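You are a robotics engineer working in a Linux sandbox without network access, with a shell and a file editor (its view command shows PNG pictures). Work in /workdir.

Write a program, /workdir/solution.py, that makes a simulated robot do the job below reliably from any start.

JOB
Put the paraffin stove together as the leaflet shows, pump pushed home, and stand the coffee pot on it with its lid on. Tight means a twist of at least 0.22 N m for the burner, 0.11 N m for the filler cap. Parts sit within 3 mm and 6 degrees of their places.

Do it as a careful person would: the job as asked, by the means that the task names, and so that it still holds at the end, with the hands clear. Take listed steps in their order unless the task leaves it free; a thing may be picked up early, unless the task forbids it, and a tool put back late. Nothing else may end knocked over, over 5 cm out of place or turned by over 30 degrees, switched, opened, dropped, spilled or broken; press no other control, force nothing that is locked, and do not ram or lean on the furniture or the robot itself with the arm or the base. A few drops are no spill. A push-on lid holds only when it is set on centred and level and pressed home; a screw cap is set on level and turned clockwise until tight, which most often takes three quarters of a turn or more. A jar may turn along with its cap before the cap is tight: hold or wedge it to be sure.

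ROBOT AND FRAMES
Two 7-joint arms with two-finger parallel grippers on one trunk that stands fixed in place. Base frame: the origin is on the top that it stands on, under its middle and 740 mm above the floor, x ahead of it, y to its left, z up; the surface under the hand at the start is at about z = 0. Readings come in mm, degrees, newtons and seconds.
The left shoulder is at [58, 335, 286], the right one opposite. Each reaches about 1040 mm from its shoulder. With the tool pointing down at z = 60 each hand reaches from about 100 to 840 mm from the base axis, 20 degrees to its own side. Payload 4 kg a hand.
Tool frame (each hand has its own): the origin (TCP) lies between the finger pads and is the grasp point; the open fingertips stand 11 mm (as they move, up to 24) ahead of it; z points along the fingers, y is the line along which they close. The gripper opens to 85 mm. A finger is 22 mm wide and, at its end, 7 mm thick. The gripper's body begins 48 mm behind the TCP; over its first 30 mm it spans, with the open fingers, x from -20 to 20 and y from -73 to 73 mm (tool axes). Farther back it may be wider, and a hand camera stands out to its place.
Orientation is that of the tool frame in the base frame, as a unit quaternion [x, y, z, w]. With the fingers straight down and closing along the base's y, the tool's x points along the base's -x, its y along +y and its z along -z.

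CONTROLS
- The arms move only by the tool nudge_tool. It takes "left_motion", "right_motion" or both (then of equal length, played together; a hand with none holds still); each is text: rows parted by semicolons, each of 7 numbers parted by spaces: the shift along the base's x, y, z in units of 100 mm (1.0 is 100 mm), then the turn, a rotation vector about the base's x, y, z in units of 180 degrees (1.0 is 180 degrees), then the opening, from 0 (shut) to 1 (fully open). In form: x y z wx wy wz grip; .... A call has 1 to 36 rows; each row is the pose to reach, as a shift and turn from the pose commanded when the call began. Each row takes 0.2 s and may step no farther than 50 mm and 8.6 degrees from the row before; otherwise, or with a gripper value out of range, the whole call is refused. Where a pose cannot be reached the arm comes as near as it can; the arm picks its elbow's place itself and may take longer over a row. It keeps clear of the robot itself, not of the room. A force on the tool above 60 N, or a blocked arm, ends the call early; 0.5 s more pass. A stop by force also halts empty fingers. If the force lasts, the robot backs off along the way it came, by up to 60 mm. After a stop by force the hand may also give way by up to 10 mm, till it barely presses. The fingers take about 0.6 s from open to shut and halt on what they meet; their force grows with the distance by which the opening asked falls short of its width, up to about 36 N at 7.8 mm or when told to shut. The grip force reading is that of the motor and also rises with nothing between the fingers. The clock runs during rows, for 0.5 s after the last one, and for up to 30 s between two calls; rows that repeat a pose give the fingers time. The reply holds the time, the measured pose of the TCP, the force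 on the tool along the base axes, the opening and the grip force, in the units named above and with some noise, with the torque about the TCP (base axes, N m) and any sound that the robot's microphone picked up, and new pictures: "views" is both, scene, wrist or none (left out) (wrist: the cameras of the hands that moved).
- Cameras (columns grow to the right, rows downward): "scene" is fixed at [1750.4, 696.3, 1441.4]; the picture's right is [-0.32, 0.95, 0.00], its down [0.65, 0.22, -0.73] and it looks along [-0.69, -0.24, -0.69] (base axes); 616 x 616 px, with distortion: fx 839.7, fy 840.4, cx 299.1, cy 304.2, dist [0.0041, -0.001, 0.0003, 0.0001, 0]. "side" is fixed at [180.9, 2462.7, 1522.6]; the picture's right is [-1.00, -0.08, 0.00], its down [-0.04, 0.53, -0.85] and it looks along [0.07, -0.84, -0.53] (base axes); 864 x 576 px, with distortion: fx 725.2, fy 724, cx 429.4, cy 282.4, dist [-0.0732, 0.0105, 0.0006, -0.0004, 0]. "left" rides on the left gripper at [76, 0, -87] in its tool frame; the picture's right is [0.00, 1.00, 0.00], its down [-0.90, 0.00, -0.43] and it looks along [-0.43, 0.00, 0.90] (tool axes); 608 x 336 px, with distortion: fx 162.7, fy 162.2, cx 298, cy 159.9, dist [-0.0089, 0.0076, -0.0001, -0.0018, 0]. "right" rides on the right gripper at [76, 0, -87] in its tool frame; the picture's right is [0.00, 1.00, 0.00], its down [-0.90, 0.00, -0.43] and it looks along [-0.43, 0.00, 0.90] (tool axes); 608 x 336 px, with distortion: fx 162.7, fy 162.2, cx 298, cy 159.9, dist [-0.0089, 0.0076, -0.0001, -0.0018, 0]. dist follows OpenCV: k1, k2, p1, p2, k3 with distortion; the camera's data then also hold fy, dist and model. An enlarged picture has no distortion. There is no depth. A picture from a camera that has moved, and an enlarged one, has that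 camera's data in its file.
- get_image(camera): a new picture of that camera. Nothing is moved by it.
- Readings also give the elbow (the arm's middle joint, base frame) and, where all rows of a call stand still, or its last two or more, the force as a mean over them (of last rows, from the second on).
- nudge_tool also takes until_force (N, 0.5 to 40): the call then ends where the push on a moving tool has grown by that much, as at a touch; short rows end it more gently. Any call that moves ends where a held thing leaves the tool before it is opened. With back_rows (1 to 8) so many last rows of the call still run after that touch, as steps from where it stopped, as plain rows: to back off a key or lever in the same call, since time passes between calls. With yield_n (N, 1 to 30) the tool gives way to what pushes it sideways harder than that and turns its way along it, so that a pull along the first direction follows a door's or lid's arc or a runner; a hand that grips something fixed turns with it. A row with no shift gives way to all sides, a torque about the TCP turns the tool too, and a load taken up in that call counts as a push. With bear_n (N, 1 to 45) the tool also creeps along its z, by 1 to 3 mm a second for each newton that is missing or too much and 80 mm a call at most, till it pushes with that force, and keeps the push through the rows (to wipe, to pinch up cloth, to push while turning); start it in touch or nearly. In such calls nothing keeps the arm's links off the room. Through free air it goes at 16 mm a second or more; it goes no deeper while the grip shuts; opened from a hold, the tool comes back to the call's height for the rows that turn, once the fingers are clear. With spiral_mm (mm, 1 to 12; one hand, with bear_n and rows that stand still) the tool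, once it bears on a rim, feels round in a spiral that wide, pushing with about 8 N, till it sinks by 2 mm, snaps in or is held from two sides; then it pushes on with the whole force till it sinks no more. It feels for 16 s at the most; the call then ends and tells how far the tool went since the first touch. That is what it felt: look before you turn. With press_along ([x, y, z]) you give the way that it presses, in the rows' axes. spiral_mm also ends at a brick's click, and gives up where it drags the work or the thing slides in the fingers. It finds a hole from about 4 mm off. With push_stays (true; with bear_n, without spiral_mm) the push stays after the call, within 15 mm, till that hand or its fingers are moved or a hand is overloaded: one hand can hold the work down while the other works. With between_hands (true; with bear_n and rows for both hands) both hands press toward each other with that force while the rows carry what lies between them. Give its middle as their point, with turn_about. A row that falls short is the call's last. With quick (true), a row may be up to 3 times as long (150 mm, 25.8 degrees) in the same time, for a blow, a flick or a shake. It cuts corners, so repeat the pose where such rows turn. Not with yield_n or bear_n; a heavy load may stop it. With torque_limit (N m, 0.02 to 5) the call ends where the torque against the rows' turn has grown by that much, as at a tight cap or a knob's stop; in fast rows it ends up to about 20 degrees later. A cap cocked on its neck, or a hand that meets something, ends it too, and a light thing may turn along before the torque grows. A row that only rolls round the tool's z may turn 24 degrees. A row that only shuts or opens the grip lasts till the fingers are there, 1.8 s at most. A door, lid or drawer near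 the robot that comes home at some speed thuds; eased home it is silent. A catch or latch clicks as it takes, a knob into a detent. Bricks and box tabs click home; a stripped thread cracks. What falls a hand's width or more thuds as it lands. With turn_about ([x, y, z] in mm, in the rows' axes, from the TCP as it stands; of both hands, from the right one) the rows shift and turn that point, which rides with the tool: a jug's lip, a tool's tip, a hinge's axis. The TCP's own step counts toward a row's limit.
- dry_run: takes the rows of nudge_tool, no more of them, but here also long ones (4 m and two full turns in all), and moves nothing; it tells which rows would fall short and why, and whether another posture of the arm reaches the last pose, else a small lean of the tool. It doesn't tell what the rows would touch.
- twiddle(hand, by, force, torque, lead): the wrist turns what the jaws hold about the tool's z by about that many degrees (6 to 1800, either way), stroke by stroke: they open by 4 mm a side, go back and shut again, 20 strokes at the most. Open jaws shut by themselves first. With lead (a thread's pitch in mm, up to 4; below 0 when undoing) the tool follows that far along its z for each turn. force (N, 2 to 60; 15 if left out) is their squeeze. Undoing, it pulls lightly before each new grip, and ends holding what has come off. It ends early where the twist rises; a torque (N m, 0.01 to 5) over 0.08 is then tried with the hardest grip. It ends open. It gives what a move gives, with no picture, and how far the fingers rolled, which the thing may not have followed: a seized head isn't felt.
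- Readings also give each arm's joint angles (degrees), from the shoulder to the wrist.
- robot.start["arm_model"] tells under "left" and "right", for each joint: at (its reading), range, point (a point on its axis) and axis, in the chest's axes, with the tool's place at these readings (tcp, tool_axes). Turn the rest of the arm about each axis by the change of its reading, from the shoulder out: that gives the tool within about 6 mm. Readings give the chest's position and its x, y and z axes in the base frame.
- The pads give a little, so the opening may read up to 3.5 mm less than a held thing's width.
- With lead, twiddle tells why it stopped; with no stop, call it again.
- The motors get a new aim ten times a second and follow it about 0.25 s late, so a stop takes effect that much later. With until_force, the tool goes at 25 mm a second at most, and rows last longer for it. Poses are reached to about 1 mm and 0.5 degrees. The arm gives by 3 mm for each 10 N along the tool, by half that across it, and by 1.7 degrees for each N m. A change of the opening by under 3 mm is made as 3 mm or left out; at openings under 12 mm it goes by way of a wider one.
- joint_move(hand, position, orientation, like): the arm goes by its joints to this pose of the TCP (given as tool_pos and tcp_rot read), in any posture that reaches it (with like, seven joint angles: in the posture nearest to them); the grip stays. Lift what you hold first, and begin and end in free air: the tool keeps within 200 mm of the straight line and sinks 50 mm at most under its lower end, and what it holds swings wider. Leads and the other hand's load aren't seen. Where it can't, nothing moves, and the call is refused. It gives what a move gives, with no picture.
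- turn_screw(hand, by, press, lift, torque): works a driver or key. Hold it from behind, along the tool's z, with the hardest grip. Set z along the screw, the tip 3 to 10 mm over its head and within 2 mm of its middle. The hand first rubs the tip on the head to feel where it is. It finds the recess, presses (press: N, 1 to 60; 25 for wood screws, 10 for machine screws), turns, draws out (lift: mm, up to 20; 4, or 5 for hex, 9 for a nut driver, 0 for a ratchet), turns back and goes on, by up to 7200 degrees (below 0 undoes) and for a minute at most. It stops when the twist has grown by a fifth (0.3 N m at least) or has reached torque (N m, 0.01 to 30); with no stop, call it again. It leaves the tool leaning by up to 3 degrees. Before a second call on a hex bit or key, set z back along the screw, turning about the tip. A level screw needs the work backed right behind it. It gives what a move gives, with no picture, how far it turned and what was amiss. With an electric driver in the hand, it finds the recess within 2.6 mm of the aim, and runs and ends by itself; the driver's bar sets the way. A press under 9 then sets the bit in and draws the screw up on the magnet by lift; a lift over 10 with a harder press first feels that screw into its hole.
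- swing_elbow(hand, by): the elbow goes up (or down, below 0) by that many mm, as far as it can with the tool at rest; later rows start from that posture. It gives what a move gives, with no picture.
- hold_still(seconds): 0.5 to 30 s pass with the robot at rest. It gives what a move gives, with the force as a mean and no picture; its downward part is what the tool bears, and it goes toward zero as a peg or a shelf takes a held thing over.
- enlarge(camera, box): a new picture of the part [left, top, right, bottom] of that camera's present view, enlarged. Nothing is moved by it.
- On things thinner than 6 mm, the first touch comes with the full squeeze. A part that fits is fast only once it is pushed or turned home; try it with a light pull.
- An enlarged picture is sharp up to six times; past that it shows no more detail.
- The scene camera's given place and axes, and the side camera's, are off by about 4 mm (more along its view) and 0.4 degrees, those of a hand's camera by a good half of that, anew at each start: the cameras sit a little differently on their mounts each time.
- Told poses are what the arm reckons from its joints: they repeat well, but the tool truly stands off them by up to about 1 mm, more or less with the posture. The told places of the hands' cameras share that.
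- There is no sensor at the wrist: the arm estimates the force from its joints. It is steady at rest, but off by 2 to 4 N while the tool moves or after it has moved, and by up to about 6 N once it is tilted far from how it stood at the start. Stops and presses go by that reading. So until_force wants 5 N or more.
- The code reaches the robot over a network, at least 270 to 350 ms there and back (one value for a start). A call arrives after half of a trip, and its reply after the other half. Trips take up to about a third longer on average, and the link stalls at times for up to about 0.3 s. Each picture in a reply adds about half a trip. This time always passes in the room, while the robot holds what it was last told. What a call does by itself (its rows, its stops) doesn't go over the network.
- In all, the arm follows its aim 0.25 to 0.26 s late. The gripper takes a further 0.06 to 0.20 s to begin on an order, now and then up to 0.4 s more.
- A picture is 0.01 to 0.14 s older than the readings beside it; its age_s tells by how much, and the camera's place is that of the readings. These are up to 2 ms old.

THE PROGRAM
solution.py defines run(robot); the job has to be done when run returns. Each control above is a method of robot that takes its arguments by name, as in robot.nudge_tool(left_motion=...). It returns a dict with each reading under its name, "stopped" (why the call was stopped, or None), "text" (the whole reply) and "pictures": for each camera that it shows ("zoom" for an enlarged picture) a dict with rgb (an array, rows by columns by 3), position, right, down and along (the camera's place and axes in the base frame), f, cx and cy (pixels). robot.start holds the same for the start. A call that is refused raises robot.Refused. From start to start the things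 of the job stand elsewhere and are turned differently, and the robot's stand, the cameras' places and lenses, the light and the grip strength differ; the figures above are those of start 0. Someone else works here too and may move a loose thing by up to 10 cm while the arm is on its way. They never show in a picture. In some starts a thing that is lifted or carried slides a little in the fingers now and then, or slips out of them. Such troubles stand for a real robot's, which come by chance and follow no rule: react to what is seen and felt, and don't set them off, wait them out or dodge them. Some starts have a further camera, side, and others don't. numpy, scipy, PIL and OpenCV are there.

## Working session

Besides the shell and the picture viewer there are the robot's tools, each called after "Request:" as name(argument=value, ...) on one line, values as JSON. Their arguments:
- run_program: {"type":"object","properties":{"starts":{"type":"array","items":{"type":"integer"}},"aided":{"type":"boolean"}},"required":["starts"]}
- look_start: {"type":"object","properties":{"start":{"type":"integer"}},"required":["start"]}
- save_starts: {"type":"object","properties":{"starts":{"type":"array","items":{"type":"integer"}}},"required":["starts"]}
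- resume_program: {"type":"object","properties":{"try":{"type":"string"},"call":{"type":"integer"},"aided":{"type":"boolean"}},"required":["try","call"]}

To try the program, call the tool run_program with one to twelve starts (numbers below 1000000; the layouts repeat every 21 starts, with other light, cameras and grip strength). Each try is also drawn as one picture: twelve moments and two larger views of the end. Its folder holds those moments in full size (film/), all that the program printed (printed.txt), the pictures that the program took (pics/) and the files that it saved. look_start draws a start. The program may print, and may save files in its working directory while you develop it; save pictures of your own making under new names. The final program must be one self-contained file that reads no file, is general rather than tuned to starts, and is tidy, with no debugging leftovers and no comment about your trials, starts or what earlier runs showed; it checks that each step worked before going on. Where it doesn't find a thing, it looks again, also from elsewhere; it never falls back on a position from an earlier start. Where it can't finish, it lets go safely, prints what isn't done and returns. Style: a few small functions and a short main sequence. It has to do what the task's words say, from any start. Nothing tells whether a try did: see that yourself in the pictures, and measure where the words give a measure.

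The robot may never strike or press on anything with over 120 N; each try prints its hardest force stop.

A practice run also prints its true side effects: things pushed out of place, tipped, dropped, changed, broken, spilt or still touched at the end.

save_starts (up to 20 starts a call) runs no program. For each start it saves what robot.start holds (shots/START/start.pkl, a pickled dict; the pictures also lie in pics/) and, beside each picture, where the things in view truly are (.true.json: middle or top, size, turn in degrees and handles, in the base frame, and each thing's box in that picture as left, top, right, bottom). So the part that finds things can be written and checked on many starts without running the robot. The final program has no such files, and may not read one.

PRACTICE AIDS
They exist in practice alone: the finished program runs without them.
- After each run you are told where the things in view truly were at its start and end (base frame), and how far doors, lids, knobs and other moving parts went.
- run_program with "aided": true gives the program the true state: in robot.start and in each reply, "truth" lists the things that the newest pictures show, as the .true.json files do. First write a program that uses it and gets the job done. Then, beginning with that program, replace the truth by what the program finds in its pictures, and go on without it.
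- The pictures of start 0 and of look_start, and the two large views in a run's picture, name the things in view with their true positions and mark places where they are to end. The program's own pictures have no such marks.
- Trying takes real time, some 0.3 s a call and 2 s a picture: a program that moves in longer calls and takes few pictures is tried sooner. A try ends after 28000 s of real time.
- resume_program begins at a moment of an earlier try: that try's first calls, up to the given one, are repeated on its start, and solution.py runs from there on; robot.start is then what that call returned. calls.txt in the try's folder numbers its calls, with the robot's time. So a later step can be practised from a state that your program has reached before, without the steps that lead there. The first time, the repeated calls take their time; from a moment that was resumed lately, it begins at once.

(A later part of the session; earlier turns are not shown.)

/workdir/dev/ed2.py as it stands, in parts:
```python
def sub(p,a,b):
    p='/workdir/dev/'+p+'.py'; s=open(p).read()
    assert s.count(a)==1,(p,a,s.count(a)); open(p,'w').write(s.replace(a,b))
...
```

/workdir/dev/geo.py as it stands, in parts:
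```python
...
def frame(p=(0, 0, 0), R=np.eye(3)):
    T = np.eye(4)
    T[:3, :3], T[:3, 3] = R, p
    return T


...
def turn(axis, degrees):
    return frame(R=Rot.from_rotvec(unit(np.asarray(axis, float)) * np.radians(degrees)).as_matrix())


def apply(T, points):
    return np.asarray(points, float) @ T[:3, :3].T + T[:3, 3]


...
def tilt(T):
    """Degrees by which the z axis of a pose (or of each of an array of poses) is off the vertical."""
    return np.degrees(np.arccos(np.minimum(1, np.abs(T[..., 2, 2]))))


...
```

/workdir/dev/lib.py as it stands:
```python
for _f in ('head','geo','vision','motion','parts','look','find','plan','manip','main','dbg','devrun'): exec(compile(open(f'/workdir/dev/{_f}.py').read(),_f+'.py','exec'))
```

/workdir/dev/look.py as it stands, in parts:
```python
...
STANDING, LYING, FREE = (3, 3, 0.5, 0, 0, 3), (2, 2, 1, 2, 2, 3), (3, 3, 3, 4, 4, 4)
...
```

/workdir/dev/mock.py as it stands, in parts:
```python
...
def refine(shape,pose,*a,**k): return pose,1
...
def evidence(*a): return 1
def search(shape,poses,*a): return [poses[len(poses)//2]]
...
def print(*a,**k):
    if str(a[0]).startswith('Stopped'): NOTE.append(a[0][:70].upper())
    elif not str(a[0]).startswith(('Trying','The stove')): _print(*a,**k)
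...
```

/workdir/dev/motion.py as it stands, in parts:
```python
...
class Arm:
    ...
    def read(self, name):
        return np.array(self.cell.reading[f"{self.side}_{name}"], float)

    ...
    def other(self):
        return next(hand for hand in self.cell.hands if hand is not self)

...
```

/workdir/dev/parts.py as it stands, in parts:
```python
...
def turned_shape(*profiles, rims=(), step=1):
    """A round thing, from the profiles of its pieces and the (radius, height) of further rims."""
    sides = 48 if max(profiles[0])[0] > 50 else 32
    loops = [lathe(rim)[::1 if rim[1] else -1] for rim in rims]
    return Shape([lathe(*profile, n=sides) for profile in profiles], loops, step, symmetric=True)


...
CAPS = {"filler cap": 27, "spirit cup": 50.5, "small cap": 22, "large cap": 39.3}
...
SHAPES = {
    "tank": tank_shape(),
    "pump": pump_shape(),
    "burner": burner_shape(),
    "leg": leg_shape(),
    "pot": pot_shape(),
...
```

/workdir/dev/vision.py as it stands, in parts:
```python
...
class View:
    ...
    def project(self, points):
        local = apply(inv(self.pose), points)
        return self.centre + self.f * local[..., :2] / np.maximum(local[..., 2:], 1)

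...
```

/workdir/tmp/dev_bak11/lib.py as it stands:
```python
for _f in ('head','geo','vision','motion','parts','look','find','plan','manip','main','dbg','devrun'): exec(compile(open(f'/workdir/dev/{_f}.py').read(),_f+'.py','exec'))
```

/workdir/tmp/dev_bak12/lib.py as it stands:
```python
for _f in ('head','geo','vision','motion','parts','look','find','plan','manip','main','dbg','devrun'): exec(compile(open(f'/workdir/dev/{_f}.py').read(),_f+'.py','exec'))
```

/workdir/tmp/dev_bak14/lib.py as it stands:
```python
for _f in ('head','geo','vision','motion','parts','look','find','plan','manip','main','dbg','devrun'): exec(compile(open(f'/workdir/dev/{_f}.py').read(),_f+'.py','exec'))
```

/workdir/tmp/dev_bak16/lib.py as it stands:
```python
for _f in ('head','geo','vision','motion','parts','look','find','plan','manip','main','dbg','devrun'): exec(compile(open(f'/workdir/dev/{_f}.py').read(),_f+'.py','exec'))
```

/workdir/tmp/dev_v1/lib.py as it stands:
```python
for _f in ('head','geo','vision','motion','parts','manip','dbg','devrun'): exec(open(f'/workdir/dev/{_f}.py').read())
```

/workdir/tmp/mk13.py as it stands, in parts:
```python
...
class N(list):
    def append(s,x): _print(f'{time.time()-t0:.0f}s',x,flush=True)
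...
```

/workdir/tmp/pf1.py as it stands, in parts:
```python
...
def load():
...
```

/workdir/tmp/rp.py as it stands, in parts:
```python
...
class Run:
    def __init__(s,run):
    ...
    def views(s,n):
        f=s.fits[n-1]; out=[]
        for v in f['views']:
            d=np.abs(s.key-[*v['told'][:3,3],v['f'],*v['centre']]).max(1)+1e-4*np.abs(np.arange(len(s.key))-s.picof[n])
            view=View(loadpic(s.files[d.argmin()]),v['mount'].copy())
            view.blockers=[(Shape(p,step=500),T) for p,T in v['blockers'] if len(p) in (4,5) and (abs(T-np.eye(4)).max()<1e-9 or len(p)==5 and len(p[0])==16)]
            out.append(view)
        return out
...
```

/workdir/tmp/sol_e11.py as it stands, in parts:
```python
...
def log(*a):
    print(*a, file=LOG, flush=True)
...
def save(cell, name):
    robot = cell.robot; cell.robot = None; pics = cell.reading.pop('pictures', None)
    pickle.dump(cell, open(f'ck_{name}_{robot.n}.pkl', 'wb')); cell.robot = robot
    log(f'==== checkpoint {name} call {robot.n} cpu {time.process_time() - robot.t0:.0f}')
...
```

```bash
cd /workdir; cp -r dev tmp/dev_bak17; cat dev/ed2.py; grep -n "small cap\": turned" dev/parts.py; grep -n -B2 -A16 "^def locate" dev/look.py; grep -n -A6 "^def sharpen" dev/find.py; grep -n -A5 "def hold" dev/motion.py; grep -n -A9 "^class Thing" dev/parts.py; for f in runs/03[3-8]_start*/log.txt; do grep -B3 "slipped out" $f | grep -E "^#[0-9]+ t=" | tail -n +1 | awk -v f=$f '{l=$0} END{}' ; done; python3 - <<'EOF'
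import re,glob
for f in sorted(glob.glob('/workdir/runs/03[3-8]_start*/log.txt')):
    L=open(f).read().split('\n')
    for i,l in enumerate(L):
        if 'slipped out' in l:
            j=i
            while j>0 and not re.match(r'#\d+ t=.* (nudge_tool|joint_move)',L[j]): j-=1
            print(f.split('/')[3],l[:60].strip(),'|',re.sub(r' F=.*?w=',' w=',L[j])[:100])
EOF
```

```text
def sub(p,a,b):
    p='/workdir/dev/'+p+'.py'; s=open(p).read()
    assert s.count(a)==1,(p,a,s.count(a)); open(p,'w').write(s.replace(a,b))
def cut(p,start,end,new):
    p='/workdir/dev/'+p+'.py'; s=open(p).read(); a=s.index(start); b=s.index(end,a) if end else len(s)
    open(p,'w').write(s[:a]+new+s[b:])
101:    "small cap": turned_shape([(11, 0), (11, 19), (10, 20.1)], rims=[(10, 20.11), (8.5, 0)]),
16-
17-
18:def locate(cell, thing, views, guess, moves, spread, about):
19-    """Fits the thing to the views, from the guess and from the best of its moves, which lie about 2 mm apart.
20-    The moves and the spread are in the axes of the pose "about". Gives its score, or 0 if it isn't seen."""
21-    views = among_things(cell, thing, views)
22-    starts = [guess] + search(thing.shape, about @ moves @ inv(about) @ guess, views, 2, 3)
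23-    fits = [refine(thing.shape, pose, views, spread, 3, about) for pose in starts]
24-    pose, score = max(fits, key=lambda fit: fit[1] + 0.02 * (fit is fits[0]))
25-    if thing.dropped and thing.kind in (*CAPS, "ring") and all(hand.held is not thing for hand in cell.hands):
26-        flipped = refine(thing.shape, pose @ thing.shape.flip, views, spread, 3, about)
27-        log("   evidence", pose[2, 2].round(1), round(evidence(thing.shape, pose, views)), round(evidence(thing.shape, flipped[0], views)))  # dev
28-        pose, score = max((pose, score), flipped, key=lambda fit: evidence(thing.shape, fit[0], views))
29-    log(f"   located {thing.kind} {score:.2f} {show(pose)} moved {show(inv(thing.pose) @ pose)}", np.round([f[1] for f in fits], 2))  # dev
30-    keep(thing.kind, views, [(thing.shape, pose)])  # dev
31-    if score < SEEN:
32-        return 0
33-    thing.pose = pose
34-    return score
115:def sharpen(cell, thing, guess, views):
116-    """The score and the pose of the thing's best fit near the guess.
117-    A leg's straight post suits many edges, and counts for less."""
118-    thing.pose = guess
119-    about = frame(thing.middle) @ turn(Z, np.degrees(np.arctan2(guess[1, 2], guess[0, 2])))
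120-    if tilt(guess) < 1:
121-        moves, spread = product(grid(12, 12), turns(Z, 0 if thing.shape.symmetric else 180, 2.5)), (3, 3, 0, 0, 0, 3)
264:    def hold(self, thing, grasp):
265-        """Notes what the fingers have shut on."""
266-        self.held, self.width = thing, self.opening
267-        self.in_hand, self.as_taken = inv(self.pose) @ thing.pose, inv(grasp.pose)
268-
269-    def play(self, poses, **options):
113:class Thing:
114-    """Something on the table or on the stove. It is lost while its pose is only a guess.
115-    Its offset, where known, is how far it rests to the side of its place on the stove."""
116-
117-    def __init__(self, kind, pose=None):
118-        self.kind, self.shape, self.weight = kind, SHAPES[kind], WEIGHTS.get(kind, 1)
119-        self.lost, self.dropped, self.refits = pose is None, False, 0
120-        self.rest_at(self.tumbles[0] if self.lost else pose)
121-
122-    def rest_at(self, pose):
033_start189 !!!! FAILED the burner slipped out of the fingers | #351 t=894.0 nudge_tool  R p=[515.2, 411.5, 91.5] w=0.0 g=25.2 stopped in row 7 (right hand): the he
033_start189 !!!! FAILED the ring slipped out of the fingers | #652 t=1668.1 joint_move  L p=[393.0, 222.1, 249.0] w=0.0 g=24.5 q=[17, 9, -1, 108, 0, 62, -36] stop
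033_start189 !!!! FAILED the pot slipped out of the fingers | #1123 t=2732.7 joint_move  L p=[388.5, 57.2, 309.3] w=0.0 g=23.6 q=[41, 10, -2, 96, 5, 65, 61] stopp
033_start189 !!!! FAILED the pot slipped out of the fingers | #1238 t=3016.3 joint_move  R p=[172.7, -54.0, 186.5] w=0.0 g=25.5 q=[75, 44, 1, 86, 7, 100, -116] st
033_start192 !!!! FAILED the burner slipped out of the fingers | #383 t=1025.5 nudge_tool  L p=[259.8, -100.7, 116.4] w=28.7 g=2.7 stopped in row 6 (left hand): the 
033_start192 !!!! FAILED the leg slipped out of the fingers | #661 t=1719.5 joint_move  R p=[366.9, 97.6, 369.8] w=0.0 g=33.0 q=[56, 31, 2, 53, -1, 97, -106] hear
033_start206 !!!! FAILED the burner slipped out of the fingers | #387 t=1026.4 nudge_tool  L p=[439.5, -20.3, 107.0] w=9.6 g=2.9 stopped in row 7 (left hand): the he
033_start206 !!!! FAILED the large cap slipped out of the fingers | #557 t=1540.6 nudge_tool  L p=[270.7, -271.7, 90.2] w=0.0 g=21.5 stopped in row 6 (left hand): the h
034_start205 !!!! FAILED the tank slipped out of the fingers | #177 t=584.6 joint_move  R p=[380.3, 138.5, 165.9] w=0.0 g=32.7 q=[54, 42, -2, 72, 2, 66, 61] stoppe
034_start205 !!!! FAILED the filler cap slipped out of the fingers | #209 t=689.0 joint_move  R p=[442.5, -121.2, 88.0] w=0.0 g=27.0 q=[23, 39, 0, 97, -9, 54, -32] stopp
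034_start215 !!!! FAILED the burner slipped out of the fingers | #378 t=1023.1 nudge_tool  L p=[381.3, -20.2, 98.1] w=4.8 g=2.7 stopped in row 5 (left hand): the hel
034_start217 !!!! FAILED the spirit cup slipped out of the fingers | #281 t=855.0 nudge_tool  L p=[202.3, -59.0, 82.1] w=1.4 g=2.7 stopped in row 7 (left hand): the held
034_start217 !!!! FAILED the burner slipped out of the fingers | #394 t=1121.5 joint_move  R p=[525.0, 131.4, 171.5] w=0.0 g=19.9 q=[23, 50, -2, 75, -55, 60, 112] he
035_start223 !!!! FAILED the large cap slipped out of the fingers | #530 t=1544.7 nudge_tool  R p=[464.6, 163.8, 94.7] w=23.9 g=2.1 stopped in row 7 (right hand): the h
035_start224 !!!! FAILED the leg slipped out of the fingers | #610 t=1685.8 joint_move  L p=[394.2, 82.9, 301.9] w=0.0 g=34.2 q=[33, 16, -3, 88, 0, 77, 101] heard
035_start224 !!!! FAILED the lid slipped out of the fingers | #1074 t=2813.6 joint_move  L p=[428.0, -118.1, 248.5] w=0.0 g=34.3 q=[51, 39, 0, 61, 0, 79, -50] hea
035_start226 !!!! FAILED the filler cap slipped out of the fingers | #275 t=786.6 joint_move  R p=[401.5, 31.5, 160.6] w=0.0 g=27.8 q=[46, 33, -1, 89, 0, 58, -24] heard:
035_start231 !!!! FAILED the burner slipped out of the fingers | #341 t=933.7 nudge_tool  R p=[514.8, 412.0, 92.7] w=11.1 g=2.7 stopped in row 7 (right hand): the he
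035_start239 !!!! FAILED the leg slipped out of the fingers | #589 t=1551.0 nudge_tool  L p=[386.3, 528.0, 236.6] w=0.0 g=30.2 stopped in row 7 (left hand): the h
035_start239 !!!! FAILED the leg slipped out of the fingers | #613 t=1608.0 joint_move  L p=[337.0, 177.5, 442.8] w=0.0 g=30.7 q=[16, 2, -14, 80, 1, 99, -82] hear
035_start239 !!!! FAILED the ring slipped out of the fingers | #755 t=1953.6 joint_move  L p=[419.2, 142.6, 238.4] w=0.0 g=27.1 q=[28, 17, 0, 100, 0, 63, -31] hear
036_start259 !!!! FAILED the spirit cup slipped out of the fingers | #408 t=1118.5 nudge_tool  L p=[202.5, -59.1, 80.8] w=0.0 g=15.5 stopped in row 7 (left hand): the he
036_start259 !!!! FAILED the small cap slipped out of the fingers | #609 t=1764.9 nudge_tool  L p=[375.2, -110.1, 87.7] w=0.0 g=16.2 stopped in row 6 (left hand): the h
037_start273 !!!! FAILED the filler cap slipped out of the fingers | #225 t=598.9 joint_move  L p=[292.6, 458.5, 153.3] w=0.0 g=12.1 q=[-28, 16, 1, 122, 0, 54, 1] heard:
037_start273 !!!! FAILED the filler cap slipped out of the fingers | #244 t=651.6 nudge_tool  L p=[288.0, 514.4, 89.3] w=0.0 g=17.2 stopped in row 7 (left hand): the hel
037_start281 !!!! FAILED the leg slipped out of the fingers | #688 t=1766.5 joint_move  L p=[324.9, 164.7, 442.6] w=0.0 g=30.3 q=[15, 1, -18, 81, 1, 99, -79] hear
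037_start281 !!!! FAILED the leg slipped out of the fingers | #778 t=1992.2 nudge_tool  R p=[296.4, 35.0, 81.8] w=0.0 g=31.2 stopped in row 6 (right hand): the he
037_start281 !!!! FAILED the leg slipped out of the fingers | #798 t=2043.3 nudge_tool  R p=[302.0, 32.7, 71.6] w=0.0 g=30.5 stopped in row 5 (right hand): the he
037_start282 !!!! FAILED the small cap slipped out of the fingers | #414 t=1151.6 joint_move  R p=[531.9, -106.3, 199.3] w=0.0 g=24.7 q=[25, 34, -1, 80, 0, 66, 19] hear
037_start282 !!!! FAILED the large cap slipped out of the fingers | #481 t=1309.2 nudge_tool  R p=[611.3, -111.3, 74.6] w=0.0 g=23.7 stopped in row 5 (right hand): the 
038_start293 !!!! FAILED the small cap slipped out of the fingers | #433 t=1353.6 nudge_tool  L p=[505.5, 454.5, 72.8] w=0.0 g=24.6 stopped in row 4 (left hand): the he
038_start294 !!!! FAILED the filler cap slipped out of the fingers | #214 t=649.6 nudge_tool  L p=[285.9, 453.1, 74.0] w=0.0 g=28.6 stopped in row 6 (left hand): the hel
038_start294 !!!! FAILED the spirit cup slipped out of the fingers | #322 t=956.6 nudge_tool  R p=[248.8, 300.0, 62.7] w=12.0 g=2.6 stopped in row 5 (right hand): the he
038_start298 !!!! FAILED the burner slipped out of the fingers | #371 t=1124.4 nudge_tool  L p=[235.1, -164.6, 89.9] w=0.0 g=15.3 stopped in row 6 (left hand): the h
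038_start298 !!!! FAILED the large cap slipped out of the fingers | #562 t=1709.7 joint_move  L p=[618.0, 133.3, 94.7] w=0.0 g=31.7 q=[19, 49, -1, 70, 1, 60, 40] stoppe
038_start302 !!!! FAILED the spirit cup slipped out of the fingers | #381 t=1112.1 nudge_tool  R p=[469.0, 222.5, 62.7] w=12.2 g=2.9 stopped in row 5 (right hand): the h
038_start302 !!!! FAILED the large cap slipped out of the fingers | #576 t=1654.7 nudge_tool  L p=[542.7, 273.2, 86.5] w=5.8 g=3.1 stopped in row 7 (left hand): the hel
038_start302 !!!! FAILED the lid slipped out of the fingers | #834 t=2233.8 nudge_tool  L p=[490.2, 50.8, 83.1] w=0.0 g=29.1 stopped in row 4 (left hand): the hel
```

```bash
cd /workdir; python3 - <<'EOF'
exec(open('dev/ed2.py').read())
sub('parts','''    "small cap": turned_shape([(11, 0), (11, 19), (10, 20.1)], rims=[(10, 20.11), (8.5, 0)]),''',
'''    "small cap": turned_shape([(11, 0), (11, 16)], [(11, 16.8), (11, 19), (10, 20.1)], rims=[(10, 20.11), (8.5, 0)]),''')
sub('parts','''    Its offset, where known, is how far it rests to the side of its place on the stove."""''',
'''    Its offset, where known, is how far it rests to the side of its place on the stove.
    Its lead is the evidence so far that it lies this way round and not the other."""''')
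sub('parts','''        self.lost, self.dropped, self.refits = pose is None, False, 0''',
'''        self.lost, self.dropped, self.refits, self.lead = pose is None, False, 0, 0''')
sub('look','''        pose, score = max((pose, score), flipped, key=lambda fit: evidence(thing.shape, fit[0], views))
''','''        lead = thing.lead + evidence(thing.shape, pose, views) - evidence(thing.shape, flipped[0], views)
        (pose, score), thing.lead = flipped if lead < 0 else (pose, score), min(abs(lead), 15)
''')
sub('find','''    thing.pose = guess
    about = frame(thing.middle) @ turn(Z''','''    thing.pose, thing.lead = guess, 0
    about = frame(thing.middle) @ turn(Z''')
sub('motion','''        self.held, self.width = thing, self.opening
''','''        self.held, self.width, thing.lead = thing, self.opening, 0
''')
EOF
grep -h "evidence" runs/03[3-8]_start*/log.txt | awk '{d=$3-$4; if(d<0)d=-d; print d}' | sort -n | uniq -c | tr '\n' ';'; echo; grep -n -B1 -A2 "evidence" runs/035_start226/log.txt runs/037_start273/log.txt | grep -E "evidence|located|FAILED" | cut -c1-170
```

```text
      3 0;      3 1;      4 2;      5 3;     11 4;      8 5;     14 6;      6 7;     14 8;      6 9;      7 10;      9 11;     10 12;     11 13;      4 14;      6 15;      4 16;      5 17;      5 18;      8 19;      4 20;      4 21;      3 22;      3 23;      5 24;      4 25;      2 26;      3 27;      1 28;      1 29;      5 31;      5 32;      4 33;      5 34;      3 35;      6 36;      4 37;      1 38;      3 39;      2 40;      2 41;      3 42;      3 44;      1 45;      2 46;      5 47;      1 48;      1 49;      2 50;      4 51;      1 52;      2 53;      4 56;      1 57;      2 58;      2 59;      1 60;      2 61;      2 62;      2 63;      2 64;      3 66;      2 67;      3 70;      3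 71;      1 72;      2 73;      2 74;      1 77;      1 78;      1 79;      2 80;      1 81;      1 83;      2 84;      2 86;      1 88;      1 91;      1 94;      1 97;      1 105;      1 107;      1 110;      1 113;      1 114;      1 115;      1 116;      1 118;      1 119;      3 120;      1 122;      1 123;      1 125;      2 126;      1 127;      3 128;      1 129;      1 132;      4 134;      3 135;      1 136;      2 137;      5 139;      1 140;      1 141;      1 142;      1 143;      1 144;      3 145;      1 149;      1 151;      1 152;      1 154;      1 155;      1 156;      2 157;      1 163;      1 178;      2 179;      1 180;      1 182;      3 185;      2 197;      1 204;      1 208;      1 210;      1 212;      1 216;      1 222;      1 226;      1 228;      1 230;      1 233;      1 238;      1 240;      1 242;      1 246;      1 247;      1 257;      1 263;      1 268;      1 303;      1 651;
runs/035_start226/log.txt:367:   evidence 1.0 -62 -71
runs/035_start226/log.txt-368-   located filler cap 0.06 [410.53  39.54  -0.16] ypr [-157.21    0.11    0.13] moved [-11.28  -3.61  -0.01] ypr [-0.11 -0.    0.  ] [0.02 0
runs/035_start226/log.txt:369:   evidence 1.0 103 99
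runs/035_start226/log.txt-370-   located filler cap 0.72 [425.59  94.74   0.  ] ypr [105.26   0.     0.  ] moved [ 0.05 -0.05  0.  ] ypr [-0.06  0.    0.  ] [0.72 0.72 0.
runs/035_start226/log.txt:380:   evidence 1.0 47 51
runs/035_start226/log.txt-381-   located filler cap 0.67 [425.94  94.23  18.27] ypr [-164.74   -0.   -180.  ] moved [-0.21  0.59 18.27] ypr [  0.  -0. 180.] [0.69 0.69 0.
runs/035_start226/log.txt-382-!!!! FAILED the filler cap lies the other way round
runs/035_start226/log.txt:393:   evidence -1.0 53 47
runs/035_start226/log.txt-394-   located filler cap 0.69 [425.58  94.42  18.46] ypr [-164.74   -0.   -180.  ] moved [ 0.29  0.28 -0.19] ypr [-0.  0.  0.] [0.69 0.69 0.22 
runs/035_start226/log.txt:398:   evidence -1.0 52 47
runs/035_start226/log.txt-399-   located filler cap 0.69 [425.71  94.56  18.46] ypr [-164.74   -0.   -180.  ] moved [-0.15  0.1  -0.  ] ypr [-0.  0.  0.] [0.69 0.69 0.2  
runs/035_start226/log.txt-498-   located tank 0.57 [ 440.08 -180.35   -0.12] ypr [90.07  0.   -0.  ] moved [ 0.1   0.49 -0.71] ypr [0.2 0.  0. ] [0.57 0.57 0.57 0.47]
runs/035_start226/log.txt:499:   evidence 1.0 96 83
runs/035_start226/log.txt-500-   located filler cap 0.66 [ 486.56 -204.23   78.  ] ypr [90.22 -0.11 -0.48] moved [ 0.13  0.31 -0.6 ] ypr [75.35 -0.11 -0.48] [0.66 0.66 0.
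runs/037_start273/log.txt:306:   evidence 1.0 -76 -85
runs/037_start273/log.txt-307-   located filler cap 0.04 [292.15 469.12   0.  ] ypr [43.62 -0.    0.  ] moved [17.84  5.93  0.  ] ypr [ 0.34 -0.    0.  ] [0.02 0.02 0.04 
runs/037_start273/log.txt:308:   evidence 1.0 144 144
runs/037_start273/log.txt-309-   located filler cap 0.63 [284.94 515.03  18.  ] ypr [-166.36    0.   -180.  ] moved [ 0.02  0.04 18.  ] ypr [  -0.02    0.   -180.  ] [0.6
runs/037_start273/log.txt:315:   evidence -1.0 62 56
runs/037_start273/log.txt-316-   located filler cap 0.66 [284.69 514.62  18.29] ypr [ 178.64   -0.   -180.  ] moved [ 0.23 -0.42 -0.29] ypr [0. 0. 0.] [0.66 0.66 0.22 0.2
runs/037_start273/log.txt:320:   evidence -1.0 60 55
runs/037_start273/log.txt-321-   located filler cap 0.66 [284.97 514.7   18.34] ypr [ 178.64   -0.   -180.  ] moved [-0.27  0.09 -0.06] ypr [0. 0. 0.] [0.66 0.66 0.22 0.2
runs/037_start273/log.txt:336:   evidence -1.0 137 161
runs/037_start273/log.txt-337-   located filler cap 0.68 [285.8 513.8   0. ] ypr [-166.48    0.      0.  ] moved [-0.55 -1.4  18.  ] ypr [   0.11   -0.   -180.  ] [0.58 0
runs/037_start273/log.txt:343:   evidence 1.0 53 59
runs/037_start273/log.txt-344-   located filler cap 0.65 [285.78 513.87  18.42] ypr [ 178.52    0.   -180.  ] moved [ 0.02 -0.07 18.42] ypr [  -0.    0. -180.] [0.64 0.64
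runs/037_start273/log.txt-345-!!!! FAILED the filler cap lies the other way round
runs/037_start273/log.txt:351:   evidence -1.0 63 56
runs/037_start273/log.txt-352-   located filler cap 0.67 [286.19 513.7   18.64] ypr [ 178.52    0.   -180.  ] moved [-0.42 -0.16 -0.22] ypr [-0.  0. -0.] [0.67 0.67 0.21 
runs/037_start273/log.txt:356:   evidence -1.0 63 57
runs/037_start273/log.txt-357-   located filler cap 0.68 [286.26 513.56  18.71] ypr [178.52   0.   180.  ] moved [-0.08 -0.13 -0.07] ypr [-0.  0. -0.] [0.68 0.68 0.21 0.2
runs/037_start273/log.txt:395:   evidence 1.0 56 45
runs/037_start273/log.txt-396-   located filler cap 0.67 [380.88  19.42   0.2 ] ypr [45.  0. -0.] moved [ 0.21 -1.03  0.2 ] ypr [ 0.  0. -0.] [0.67 0.67 0.27 0.67]
runs/037_start273/log.txt:400:   evidence 1.0 56 45
runs/037_start273/log.txt-401-   located filler cap 0.66 [380.87  19.54   0.24] ypr [45.  0. -0.] moved [0.08 0.09 0.04] ypr [ 0.  0. -0.] [0.66 0.66 0.25 0.14]
runs/037_start273/log.txt-475-   located tank 0.50 [403.   164.43   0.25] ypr [-132.64   -0.      0.  ] moved [-0.73  0.13 -0.31] ypr [0.06 0.   0.  ] [0.5  0.5  0.49 0.5
runs/037_start273/log.txt:476:   evidence 1.0 83 77
runs/037_start273/log.txt-477-   located filler cap 0.58 [385.58 213.51  78.39] ypr [-133.      0.55   -0.21] moved [-0.86 -0.46 -0.17] ypr [29.71  0.55 -0.21] [0.58 0.58
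```

```bash
cd /workdir; cat > tmp/flipset.py <<'EOF'
exec(open('/workdir/tmp/rp.py').read())
# all fits of dropped caps with a good score
out=[]
for d in sorted(glob.glob('runs/0[23][0-9]_start*')):
    if not os.path.exists(d+'/fits.pkl') or int(d[5:8])<27: continue
    L=open(d+'/log.txt').read().split('\n')
    if not any(l.startswith('   evidence') for l in L): continue
    try:
        r=Run.__new__(Run)
        try: r.__init__(os.path.basename(d))
        except Exception: pass
        for i,l in enumerate(r.lines):
            if l.startswith('   evidence') and r.lines[i+1].startswith('   located'):
                n=r.nof[i+1]; f=r.fits[n-1]; sc=float(re.search(r' (\d\.\d\d) \[',r.lines[i+1]).group(1))
                if f['kind'] in CAPS and sc>0.42 and f['pose'][2,3]<60:
                    vs=r.views(n)
                    for v in vs: del v.lab
                    out.append((os.path.basename(d),n,f['kind'],f['pose'],sc,l,vs))
    except Exception as e: print(d,e)
pickle.dump(out,open('tmp/flipset.pkl','wb'))
for o in out: print(o[0],o[1],o[2],o[3][:3,3].round(),'up',o[3][2,2].round(1),o[4],o[5],len(o[6]))
EOF
OMP_NUM_THREADS=1 python3 tmp/flipset.py > tmp/flipset.txt; wc -l tmp/flipset.txt; grep -v "up 1.0" tmp/flipset.txt | cut -c1-110
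```

```text
141 tmp/flipset.txt
029_start132 61 small cap [232. -50.  11.] up 0.0 0.56    evidence 0.0 94 76 3
029_start132 62 small cap [221. -35.  12.] up -0.0 0.5    evidence 0.0 35 35 1
029_start132 63 small cap [232. -50.  11.] up 0.0 0.52    evidence -0.0 34 38 1
029_start132 64 small cap [232. -50.  11.] up 0.0 0.53    evidence 0.0 37 36 1
029_start132 65 small cap [232. -50.  11.] up 0.0 0.5    evidence 0.0 34 32 1
034_start208 21 filler cap [ 283. -109.   13.] up 0.1 0.68    evidence 0.1 121 113 3
034_start208 22 filler cap [ 284. -109.   13.] up 0.1 0.66    evidence 0.1 40 37 1
034_start208 23 filler cap [ 284. -109.   13.] up 0.0 0.64    evidence 0.0 34 30 1
034_start208 59 small cap [ 328. -114.   11.] up 0.0 0.61    evidence -0.0 86 117 3
034_start208 60 small cap [ 327. -113.   11.] up 0.0 0.49    evidence 0.0 33 29 1
034_start208 61 small cap [ 328. -113.   11.] up 0.0 0.58    evidence 0.0 43 38 1
034_start210 61 small cap [452.  77.  19.] up -1.0 0.46    evidence 1.0 47 81 3
034_start211 81 large cap [376. 154.   9.] up 0.9 0.56    evidence 0.9 150 28 3
034_start211 82 large cap [375. 154.   9.] up 0.9 0.5    evidence 0.9 46 24 1
034_start211 83 large cap [376. 154.   9.] up 0.9 0.49    evidence 0.9 44 24 1
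034_start212 21 filler cap [470.  34.  16.] up -1.0 0.53    evidence 1.0 110 115 3
034_start217 63 small cap [444.  96.  20.] up -1.0 0.64    evidence -1.0 149 72 3
034_start217 65 small cap [444.  97.  20.] up -1.0 0.53    evidence -1.0 108 46 3
034_start217 66 small cap [444.  97.  20.] up -1.0 0.65    evidence -1.0 53 34 1
034_start217 67 small cap [444.  97.  20.] up -1.0 0.67    evidence -1.0 57 40 1
034_start219 51 small cap [560.  38.  20.] up -1.0 0.57    evidence -1.0 121 55 3
034_start219 52 small cap [561.  38.  20.] up -1.0 0.56    evidence -1.0 42 19 1
034_start219 53 small cap [561.  38.  20.] up -1.0 0.56    evidence -1.0 43 25 1
034_start219 64 large cap [359.  32.  21.] up 0.0 0.46    evidence 0.0 121 60 3
034_start219 66 large cap [358.  32.  20.] up 0.0 0.53    evidence 0.0 144 88 3
034_start219 67 large cap [357.  33.  20.] up 0.0 0.66    evidence 0.0 76 39 1
034_start219 68 large cap [358.  33.  20.] up -0.0 0.64    evidence -0.0 72 40 1
035_start223 80 large cap [428. 180.  28.] up -1.0 0.56    evidence -1.0 69 20 1
035_start223 81 large cap [428. 180.  28.] up -1.0 0.57    evidence -1.0 71 20 1
035_start226 35 filler cap [426.  94.  18.] up -1.0 0.67    evidence 1.0 47 51 1
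035_start226 36 filler cap [426.  94.  18.] up -1.0 0.69    evidence -1.0 53 47 1
035_start226 37 filler cap [426.  95.  18.] up -1.0 0.69    evidence -1.0 52 47 1
037_start273 28 filler cap [285. 515.  18.] up -1.0 0.63    evidence 1.0 144 144 3
037_start273 29 filler cap [285. 515.  18.] up -1.0 0.66    evidence -1.0 62 56 1
037_start273 30 filler cap [285. 515.  18.] up -1.0 0.66    evidence -1.0 60 55 1
037_start273 32 filler cap [286. 514.  18.] up -1.0 0.65    evidence 1.0 53 59 1
037_start273 33 filler cap [286. 514.  19.] up -1.0 0.67    evidence -1.0 63 56 1
037_start273 34 filler cap [286. 514.  19.] up -1.0 0.68    evidence -1.0 63 57 1
037_start282 53 small cap [ 523. -124.   11.] up 0.0 0.49    evidence 0.0 89 68 3
037_start282 54 small cap [ 524. -123.   11.] up 0.0 0.62    evidence 0.0 51 40 1
037_start282 55 small cap [ 524. -123.   11.] up 0.0 0.63    evidence 0.0 52 43 1
```

```bash
cd /workdir; cat > tmp/flipview.py <<'EOF'
exec(open('/workdir/dev/lib.py').read())
from PIL import Image, ImageDraw
S=pickle.load(open('tmp/flipset.pkl','rb'))
want=[('034_start208',21),('034_start208',23),('035_start226',36),('037_start273',28),('037_start273',30),('037_start273',31),('037_start273',37),('034_start212',21)]
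tiles=[]
for o in S:
    if (o[0],o[1]) in want or (o[0]=='037_start273' and o[2]=='filler cap' and o[3][2,2]>0.9):
        for v in o[6][:3]:
            sh=SHAPES[o[2]]; c=v.project(apply(o[3],sh.middle)); px=v.project(apply(o[3],sh.corners)); h=np.abs(px-c).max()*1.25
            t=Image.fromarray(v.rgb).crop([int(x) for x in (*(c-h),*(c+h))]).resize((300,300),Image.LANCZOS); ImageDraw.Draw(t).text((2,2),f'{o[0][-3:]} {o[1]} px{2*h:.0f}',fill=(255,0,0)); tiles.append(t)
im=Image.new('RGB',(1500,300*((len(tiles)+4)//5)))
for i,t in enumerate(tiles): im.paste(t,(300*(i%5),300*(i//5)))
im.save('tmp/fv.png'); print(len(tiles))
EOF
python3 tmp/flipview.py
```

```text
17
```

View /workdir/tmp/fv.png

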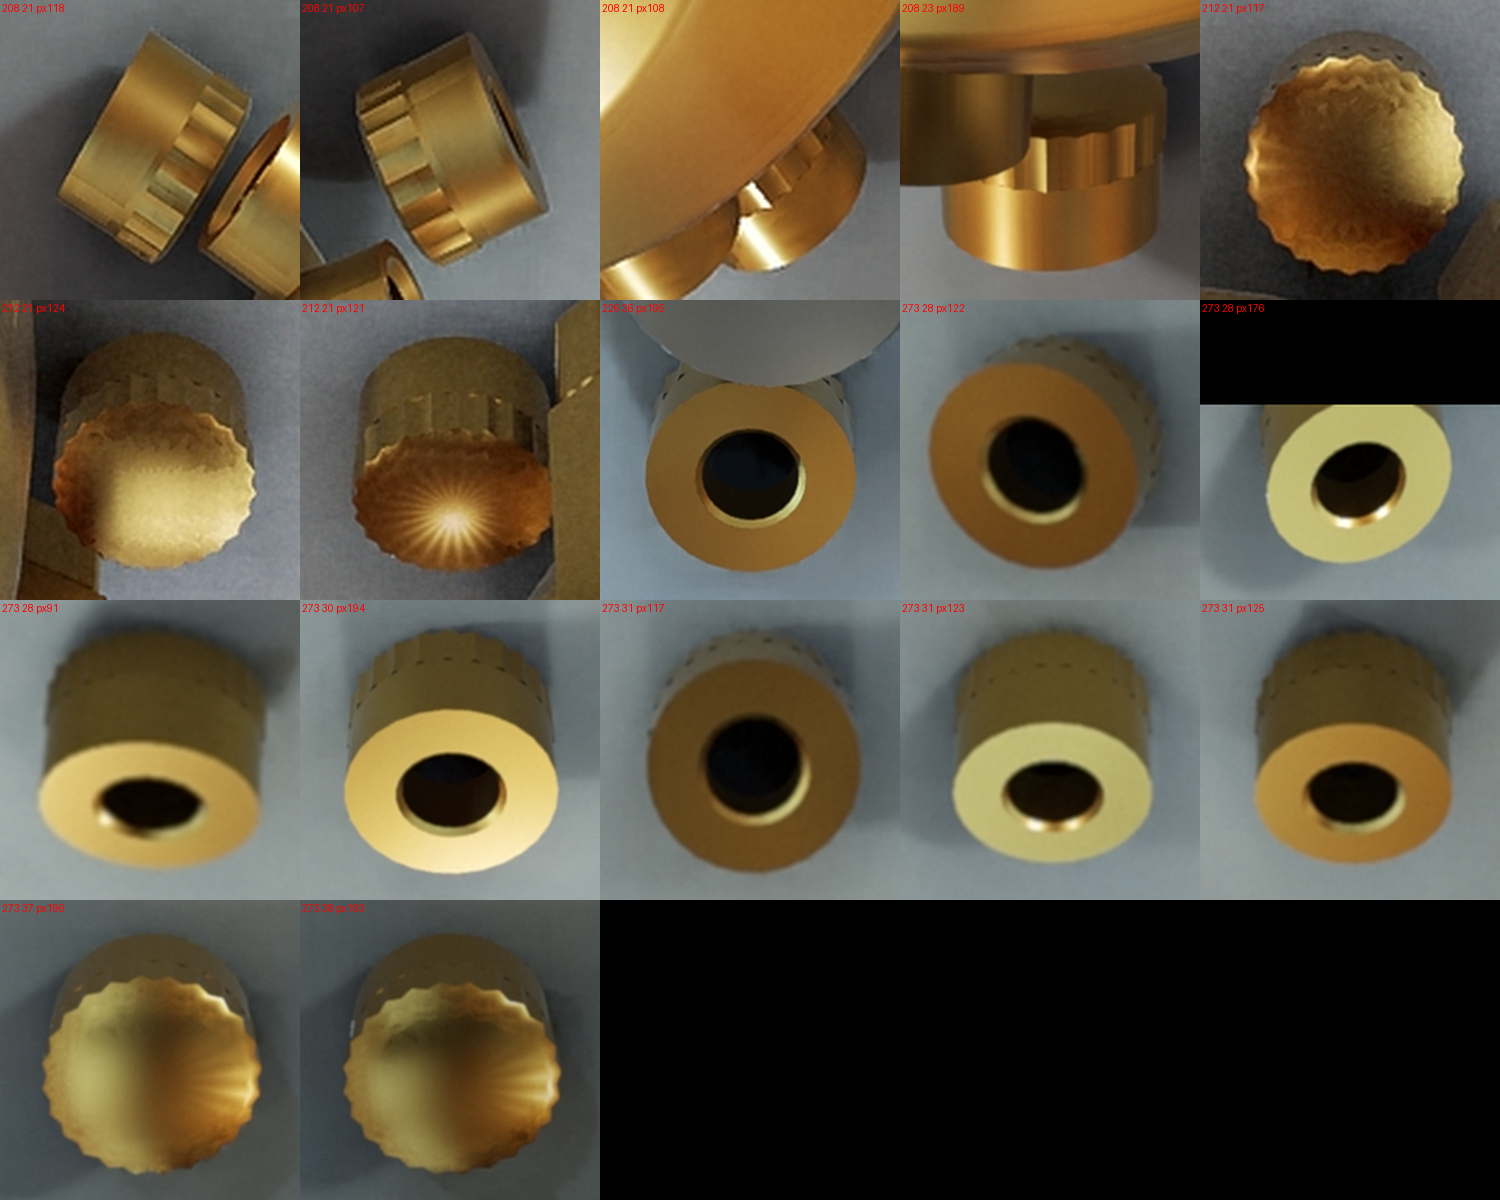

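```bash
cd /workdir; cat > tmp/flipeval.py <<'EOF'
exec(open('/workdir/dev/lib.py').read())
S=pickle.load(open('tmp/flipset.pkl','rb'))
kind=sys.argv[1]
V={'filler cap':{'old':turned_shape([(13.3, 0), (13.55, 9), (13.55, 17.2), (5, 18)], rims=[(7.1, 0)]),
 'r6.3':turned_shape([(13.3, 0), (13.55, 9), (13.55, 17.2), (5, 18)], rims=[(6.3, 0)]),
 'two':turned_shape([(13.3, 0), (13.55, 9), (13.55, 17.2), (5, 18)], rims=[(6.8, 0),(6, 0)]),
 'band':turned_shape([(13.2, 0), (13.2, 10.5)],[(13.55, 10.5), (13.55, 17.2), (5, 18)], rims=[(6.8, 0),(6, 0)])},
 'small cap':{'old':turned_shape([(11, 0), (11, 19), (10, 20.1)], rims=[(10, 20.11), (8.5, 0)]),'new':SHAPES['small cap']},
 'large cap':{'old':SHAPES['large cap']},'spirit cup':{'old':SHAPES['spirit cup']}}[kind]
wrong={('034_start212',21),('035_start226',34),('037_start273',31)}
for run,n,k,p,sc,l,vs in S:
    if k!=kind: continue
    for v in vs: v.lab=cv2.GaussianBlur(cv2.cvtColor(np.float32(v.rgb)/255,cv2.COLOR_RGB2Lab),(0,0),0.7)
    if (run,n) in wrong: p=p@SHAPES[k].flip
    out=[]
    for name,sh in V.items():
        about=frame(apply(p,sh.middle)); spread=(3,3,0.5,0,0,0) if tilt(p)<1 else LYING
        a,s=refine(sh,p,vs,spread,3,about); b,t=refine(sh,a@sh.flip,vs,spread,3,about)
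        a2,s2=refine(sh,b@sh.flip,vs,spread,3,about)
        out.append(f'{name} {s:.2f} {evidence(sh,a,vs)-evidence(sh,b,vs):+4.0f} {evidence(sh,a2,vs)-evidence(sh,b,vs):+4.0f}')
    print(run[-3:],n,len(vs),f'{p[2,2]:+.0f}',' | '.join(out))
EOF
OMP_NUM_THREADS=1 python3 tmp/flipeval.py "filler cap"; OMP_NUM_THREADS=1 python3 tmp/flipeval.py "small cap"
```

```text
139 26 3 +1 old 0.65  +20  +19 | r6.3 0.65  +17  +16 | two 0.65  +23  +22 | band 0.59  +47  +47
139 27 1 +1 old 0.71   +9  +10 | r6.3 0.71   +8   +9 | two 0.71   +9  +10 | band 0.62  +12  +13
139 28 1 +1 old 0.72  +12  +12 | r6.3 0.72  +11  +12 | two 0.72  +14  +14 | band 0.63  +16  +17
205 28 3 +1 old 0.72  +36  +36 | r6.3 0.72  +36  +36 | two 0.72  +42  +42 | band 0.62  +65  +65
205 29 1 +1 old 0.69   +8   +9 | r6.3 0.69   +8   +9 | two 0.69   +9   +9 | band 0.61  +12  +13
205 30 1 +1 old 0.71   +7   +8 | r6.3 0.71   +8   +8 | two 0.71   +7   +8 | band 0.62  +11  +12
205 32 3 +1 old 0.42  +19  +19 | r6.3 0.42  +18  +18 | two 0.42  +28  +28 | band 0.34  +37  +37
205 34 3 +1 old 0.59  +21  +20 | r6.3 0.59  +21  +20 | two 0.59  +30  +29 | band 0.53  +41  +40
205 35 1 +1 old 0.69   +8   +9 | r6.3 0.69   +8   +9 | two 0.69  +10  +10 | band 0.61  +13  +14
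205 36 1 +1 old 0.70   +8   +9 | r6.3 0.70   +9  +10 | two 0.70   +9  +10 | band 0.62  +14  +15
208 21 3 +0 old 0.54  +11  +11 | r6.3 0.54   +9   +9 | two 0.54  +15  +15 | band 0.52  +76  +76
208 22 1 +0 old 0.56   +4   +4 | r6.3 0.56   +4   +4 | two 0.56   +6   +6 | band 0.53  +22  +22
208 23 1 +0 old 0.51   +3   +3 | r6.3 0.51   +3   +4 | two 0.51   +4   +5 | band 0.50  +22  +23
210 22 3 +1 old 0.44  +11  +11 | r6.3 0.44   +9   +9 | two 0.44  +19  +19 | band 0.39  +23  +22
210 23 1 +1 old 0.63   +9   +9 | r6.3 0.63   +7   +8 | two 0.63  +10  +10 | band 0.55   +9  +10
210 24 1 +1 old 0.47   +6   +7 | r6.3 0.47   +5   +6 | two 0.47   +8   +8 | band 0.40  +14  +14
210 26 1 +1 old 0.67  +10  +11 | r6.3 0.67   +9  +10 | two 0.67  +12  +13 | band 0.58  +15  +16
210 27 1 +1 old 0.68  +11  +12 | r6.3 0.68  +11  +11 | two 0.68  +13  +13 | band 0.59  +15  +16
211 22 3 +1 old 0.55  +30  +32 | r6.3 0.55  +29  +30 | two 0.55  +36  +37 | band 0.45  +48  +49
211 23 1 +1 old 0.59  +10  +11 | r6.3 0.59  +10  +11 | two 0.59  +13  +14 | band 0.55  +21  +23
211 24 1 +1 old 0.57   +9  +10 | r6.3 0.57   +9  +10 | two 0.57  +12  +13 | band 0.55  +24  +26
211 26 1 +1 old 0.67  +13  +12 | r6.3 0.67  +11  +11 | two 0.67  +14  +14 | band 0.58  +17  +19
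211 27 1 +1 old 0.67  +14  +14 | r6.3 0.67  +13  +14 | two 0.67  +16  +17 | band 0.59  +22  +22
212 21 3 +1 old 0.62  +11  +11 | r6.3 0.62   +8   +8 | two 0.62  +12  +12 | band 0.56  +20  +20
212 23 3 +1 old 0.69  +25  +25 | r6.3 0.69  +25  +25 | two 0.69  +30  +30 | band 0.60  +39  +39
212 24 1 +1 old 0.69  +10  +11 | r6.3 0.69  +10  +11 | two 0.69  +13  +14 | band 0.62  +17  +18
212 25 1 +1 old 0.69   +9  +10 | r6.3 0.69   +9  +10 | two 0.69  +12  +13 | band 0.62  +20  +21
215 19 3 +1 old 0.58  +29  +29 | r6.3 0.58  +29  +29 | two 0.58  +38  +37 | band 0.55  +42  +42
215 20 1 +1 old 0.66  +11  +11 | r6.3 0.66  +11  +11 | two 0.66  +14  +14 | band 0.60  +20  +20
215 21 1 +1 old 0.67  +13  +13 | r6.3 0.67  +13  +13 | two 0.67  +15  +15 | band 0.63  +25  +25
217 19 3 +1 old 0.59  +25  +25 | r6.3 0.59  +22  +23 | two 0.59  +32  +33 | band 0.50  +26  +26
217 20 1 +1 old 0.70   +9   +9 | r6.3 0.70   +8   +8 | two 0.70  +10  +11 | band 0.63  +16  +16
217 21 1 +1 old 0.70   +8   +8 | r6.3 0.70   +8   +8 | two 0.70   +8   +8 | band 0.63  +16  +16
219 19 3 +1 old 0.61  +29  +29 | r6.3 0.61  +26  +27 | two 0.61  +37  +37 | band 0.56  +39  +40
219 20 1 +1 old 0.68  +12  +12 | r6.3 0.68  +11  +12 | two 0.68  +14  +15 | band 0.59  +18  +19
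219 21 1 +1 old 0.69  +13  +13 | r6.3 0.69  +13  +13 | two 0.69  +16  +16 | band 0.60  +20  +21
226 34 3 -1 old 0.66   +4   +4 | r6.3 0.62   -9   -9 | two 0.64   +7   +6 | band 0.50  +14  +14
226 35 1 -1 old 0.58   +4   +5 | r6.3 0.56   -0   +0 | two 0.57   +8   +9 | band 0.46   +9  +12
226 36 1 -1 old 0.59   +7   +8 | r6.3 0.55   -0   +0 | two 0.57   +9  +10 | band 0.46  +10  +12
226 37 1 -1 old 0.57   +7   +8 | r6.3 0.52   -2   -1 | two 0.55   +8  +10 | band 0.44   +8  +10
273 28 3 -1 old 0.65   -1   -1 | r6.3 0.64   -9  -10 | two 0.63  +10  +10 | band 0.52  +18  +18
273 29 1 -1 old 0.67   +6   +8 | r6.3 0.62   -3   -1 | two 0.64   +7  +10 | band 0.53  +14  +18
273 30 1 -1 old 0.67   +5   +8 | r6.3 0.62   -4   -1 | two 0.64   +7   +9 | band 0.53  +13  +18
273 31 3 -1 old 0.66   +9   +9 | r6.3 0.64   -2   -2 | two 0.64  +18  +18 | band 0.51  +28  +28
273 32 1 -1 old 0.66   +5   +6 | r6.3 0.63   -0   +1 | two 0.64   +9  +10 | band 0.53  +17  +20
273 33 1 -1 old 0.68   +6   +8 | r6.3 0.62   -2   -0 | two 0.64   +8   +9 | band 0.53  +15  +17
273 34 1 -1 old 0.69   +6   +8 | r6.3 0.64   -3   -1 | two 0.65   +7   +9 | band 0.55  +14  +17
273 37 1 +1 old 0.67  +11  +12 | r6.3 0.67  +10  +11 | two 0.67  +14  +14 | band 0.56  +15  +17
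273 38 1 +1 old 0.67  +12  +12 | r6.3 0.67  +12  +12 | two 0.67  +14  +15 | band 0.57  +17  +19
294 26 3 +1 old 0.69  +25  +26 | r6.3 0.69  +27  +28 | two 0.69  +34  +33 | band 0.60  +50  +51
294 27 1 +1 old 0.74  +11  +11 | r6.3 0.74  +11  +11 | two 0.74  +14  +14 | band 0.66  +23  +24
294 28 1 +1 old 0.73  +12  +12 | r6.3 0.73  +12  +12 | two 0.73  +15  +15 | band 0.66  +25  +25
294 30 1 +1 old 0.71  +12  +13 | r6.3 0.71  +12  +12 | two 0.71  +15  +15 | band 0.63  +19  +20
294 31 1 +1 old 0.72  +13  +14 | r6.3 0.72  +13  +13 | two 0.72  +16  +16 | band 0.66  +23  +24
132 61 3 +0 old 0.56  +13  +14 | new 0.57  +77  +78
132 62 1 -0 old 0.51   -0   -0 | new 0.42  -27  -27
132 63 1 +0 old 0.53   +4   +4 | new 0.57  +28  +28
132 64 1 +0 old 0.53   +1   +1 | new 0.59  +27  +27
132 65 1 +0 old 0.51   +2   +2 | new 0.58  +28  +28
132 67 1 +1 old 0.48  +12  +12 | new 0.48  +24  +24
132 68 1 +1 old 0.51  +14  +14 | new 0.52  +31  +31
208 59 3 +0 old 0.61  +34  +35 | new 0.65 +123 +121
208 60 1 +0 old 0.50   +4   +5 | new 0.58  +33  +33
208 61 1 +0 old 0.59   +6   +7 | new 0.65  +35  +36
208 63 1 +1 old 0.54  +14  +14 | new 0.53  +23  +23
208 64 1 +1 old 0.57  +14  +14 | new 0.58  +30  +30
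210 61 3 -1 old 0.46  -31  -32 | new 0.38  -84  -85
210 63 3 +1 old 0.49  +31  +30 | new 0.48  +74  +72
210 67 1 +1 old 0.48  +11  +11 | new 0.50  +22  +23
210 68 1 +1 old 0.52  +13  +13 | new 0.53  +25  +25
211 66 3 +1 old 0.44  +22  +22 | new 0.41  +42  +39
211 67 1 +1 old 0.58   +5   +5 | new 0.62  +31  +32
211 68 1 +1 old 0.62   +8   +9 | new 0.65  +35  +35
211 70 1 +1 old 0.52  +15  +15 | new 0.48  +22  +22
211 71 1 +1 old 0.60  +18  +18 | new 0.55  +27  +27
215 59 3 +1 old 0.42  +37  +35 | new 0.37  +48  +47
215 60 1 +1 old 0.59   +7   +7 | new 0.63  +34  +34
215 61 1 +1 old 0.60  +10  +10 | new 0.64  +37  +37
215 63 1 +1 old 0.61  +17  +18 | new 0.55  +24  +25
215 64 1 +1 old 0.61  +18  +18 | new 0.57  +29  +29
217 63 3 -1 old 0.64  +52  +51 | new 0.62  +83  +83
217 65 3 -1 old 0.55  +38  +36 | new 0.53  +69  +68
217 66 1 -1 old 0.65  +20  +20 | new 0.63  +22  +22
217 67 1 -1 old 0.67  +17  +17 | new 0.66  +20  +20
219 51 3 -1 old 0.57  +65  +64 | new 0.53  +58  +59
219 52 1 -1 old 0.56  +23  +23 | new 0.55  +17  +17
219 53 1 -1 old 0.57  +18  +18 | new 0.58  +18  +18
259 71 3 +1 old 0.62  +42  +42 | new 0.59  +93  +89
259 72 1 +1 old 0.65  +19  +19 | new 0.58  +28  +28
259 73 1 +1 old 0.63  +18  +18 | new 0.60  +31  +31
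282 53 3 +0 old 0.48  +16  +10 | new 0.53  +86  +85
282 54 1 +0 old 0.63  +11  +11 | new 0.64  +34  +34
282 55 1 +0 old 0.64  +10  +11 | new 0.67  +31  +31
293 57 3 +1 old 0.69  +41  +41 | new 0.65  +96  +93
293 58 1 +1 old 0.60  +12  +12 | new 0.60  +30  +30
293 59 1 +1 old 0.64  +15  +15 | new 0.63  +36  +36
```

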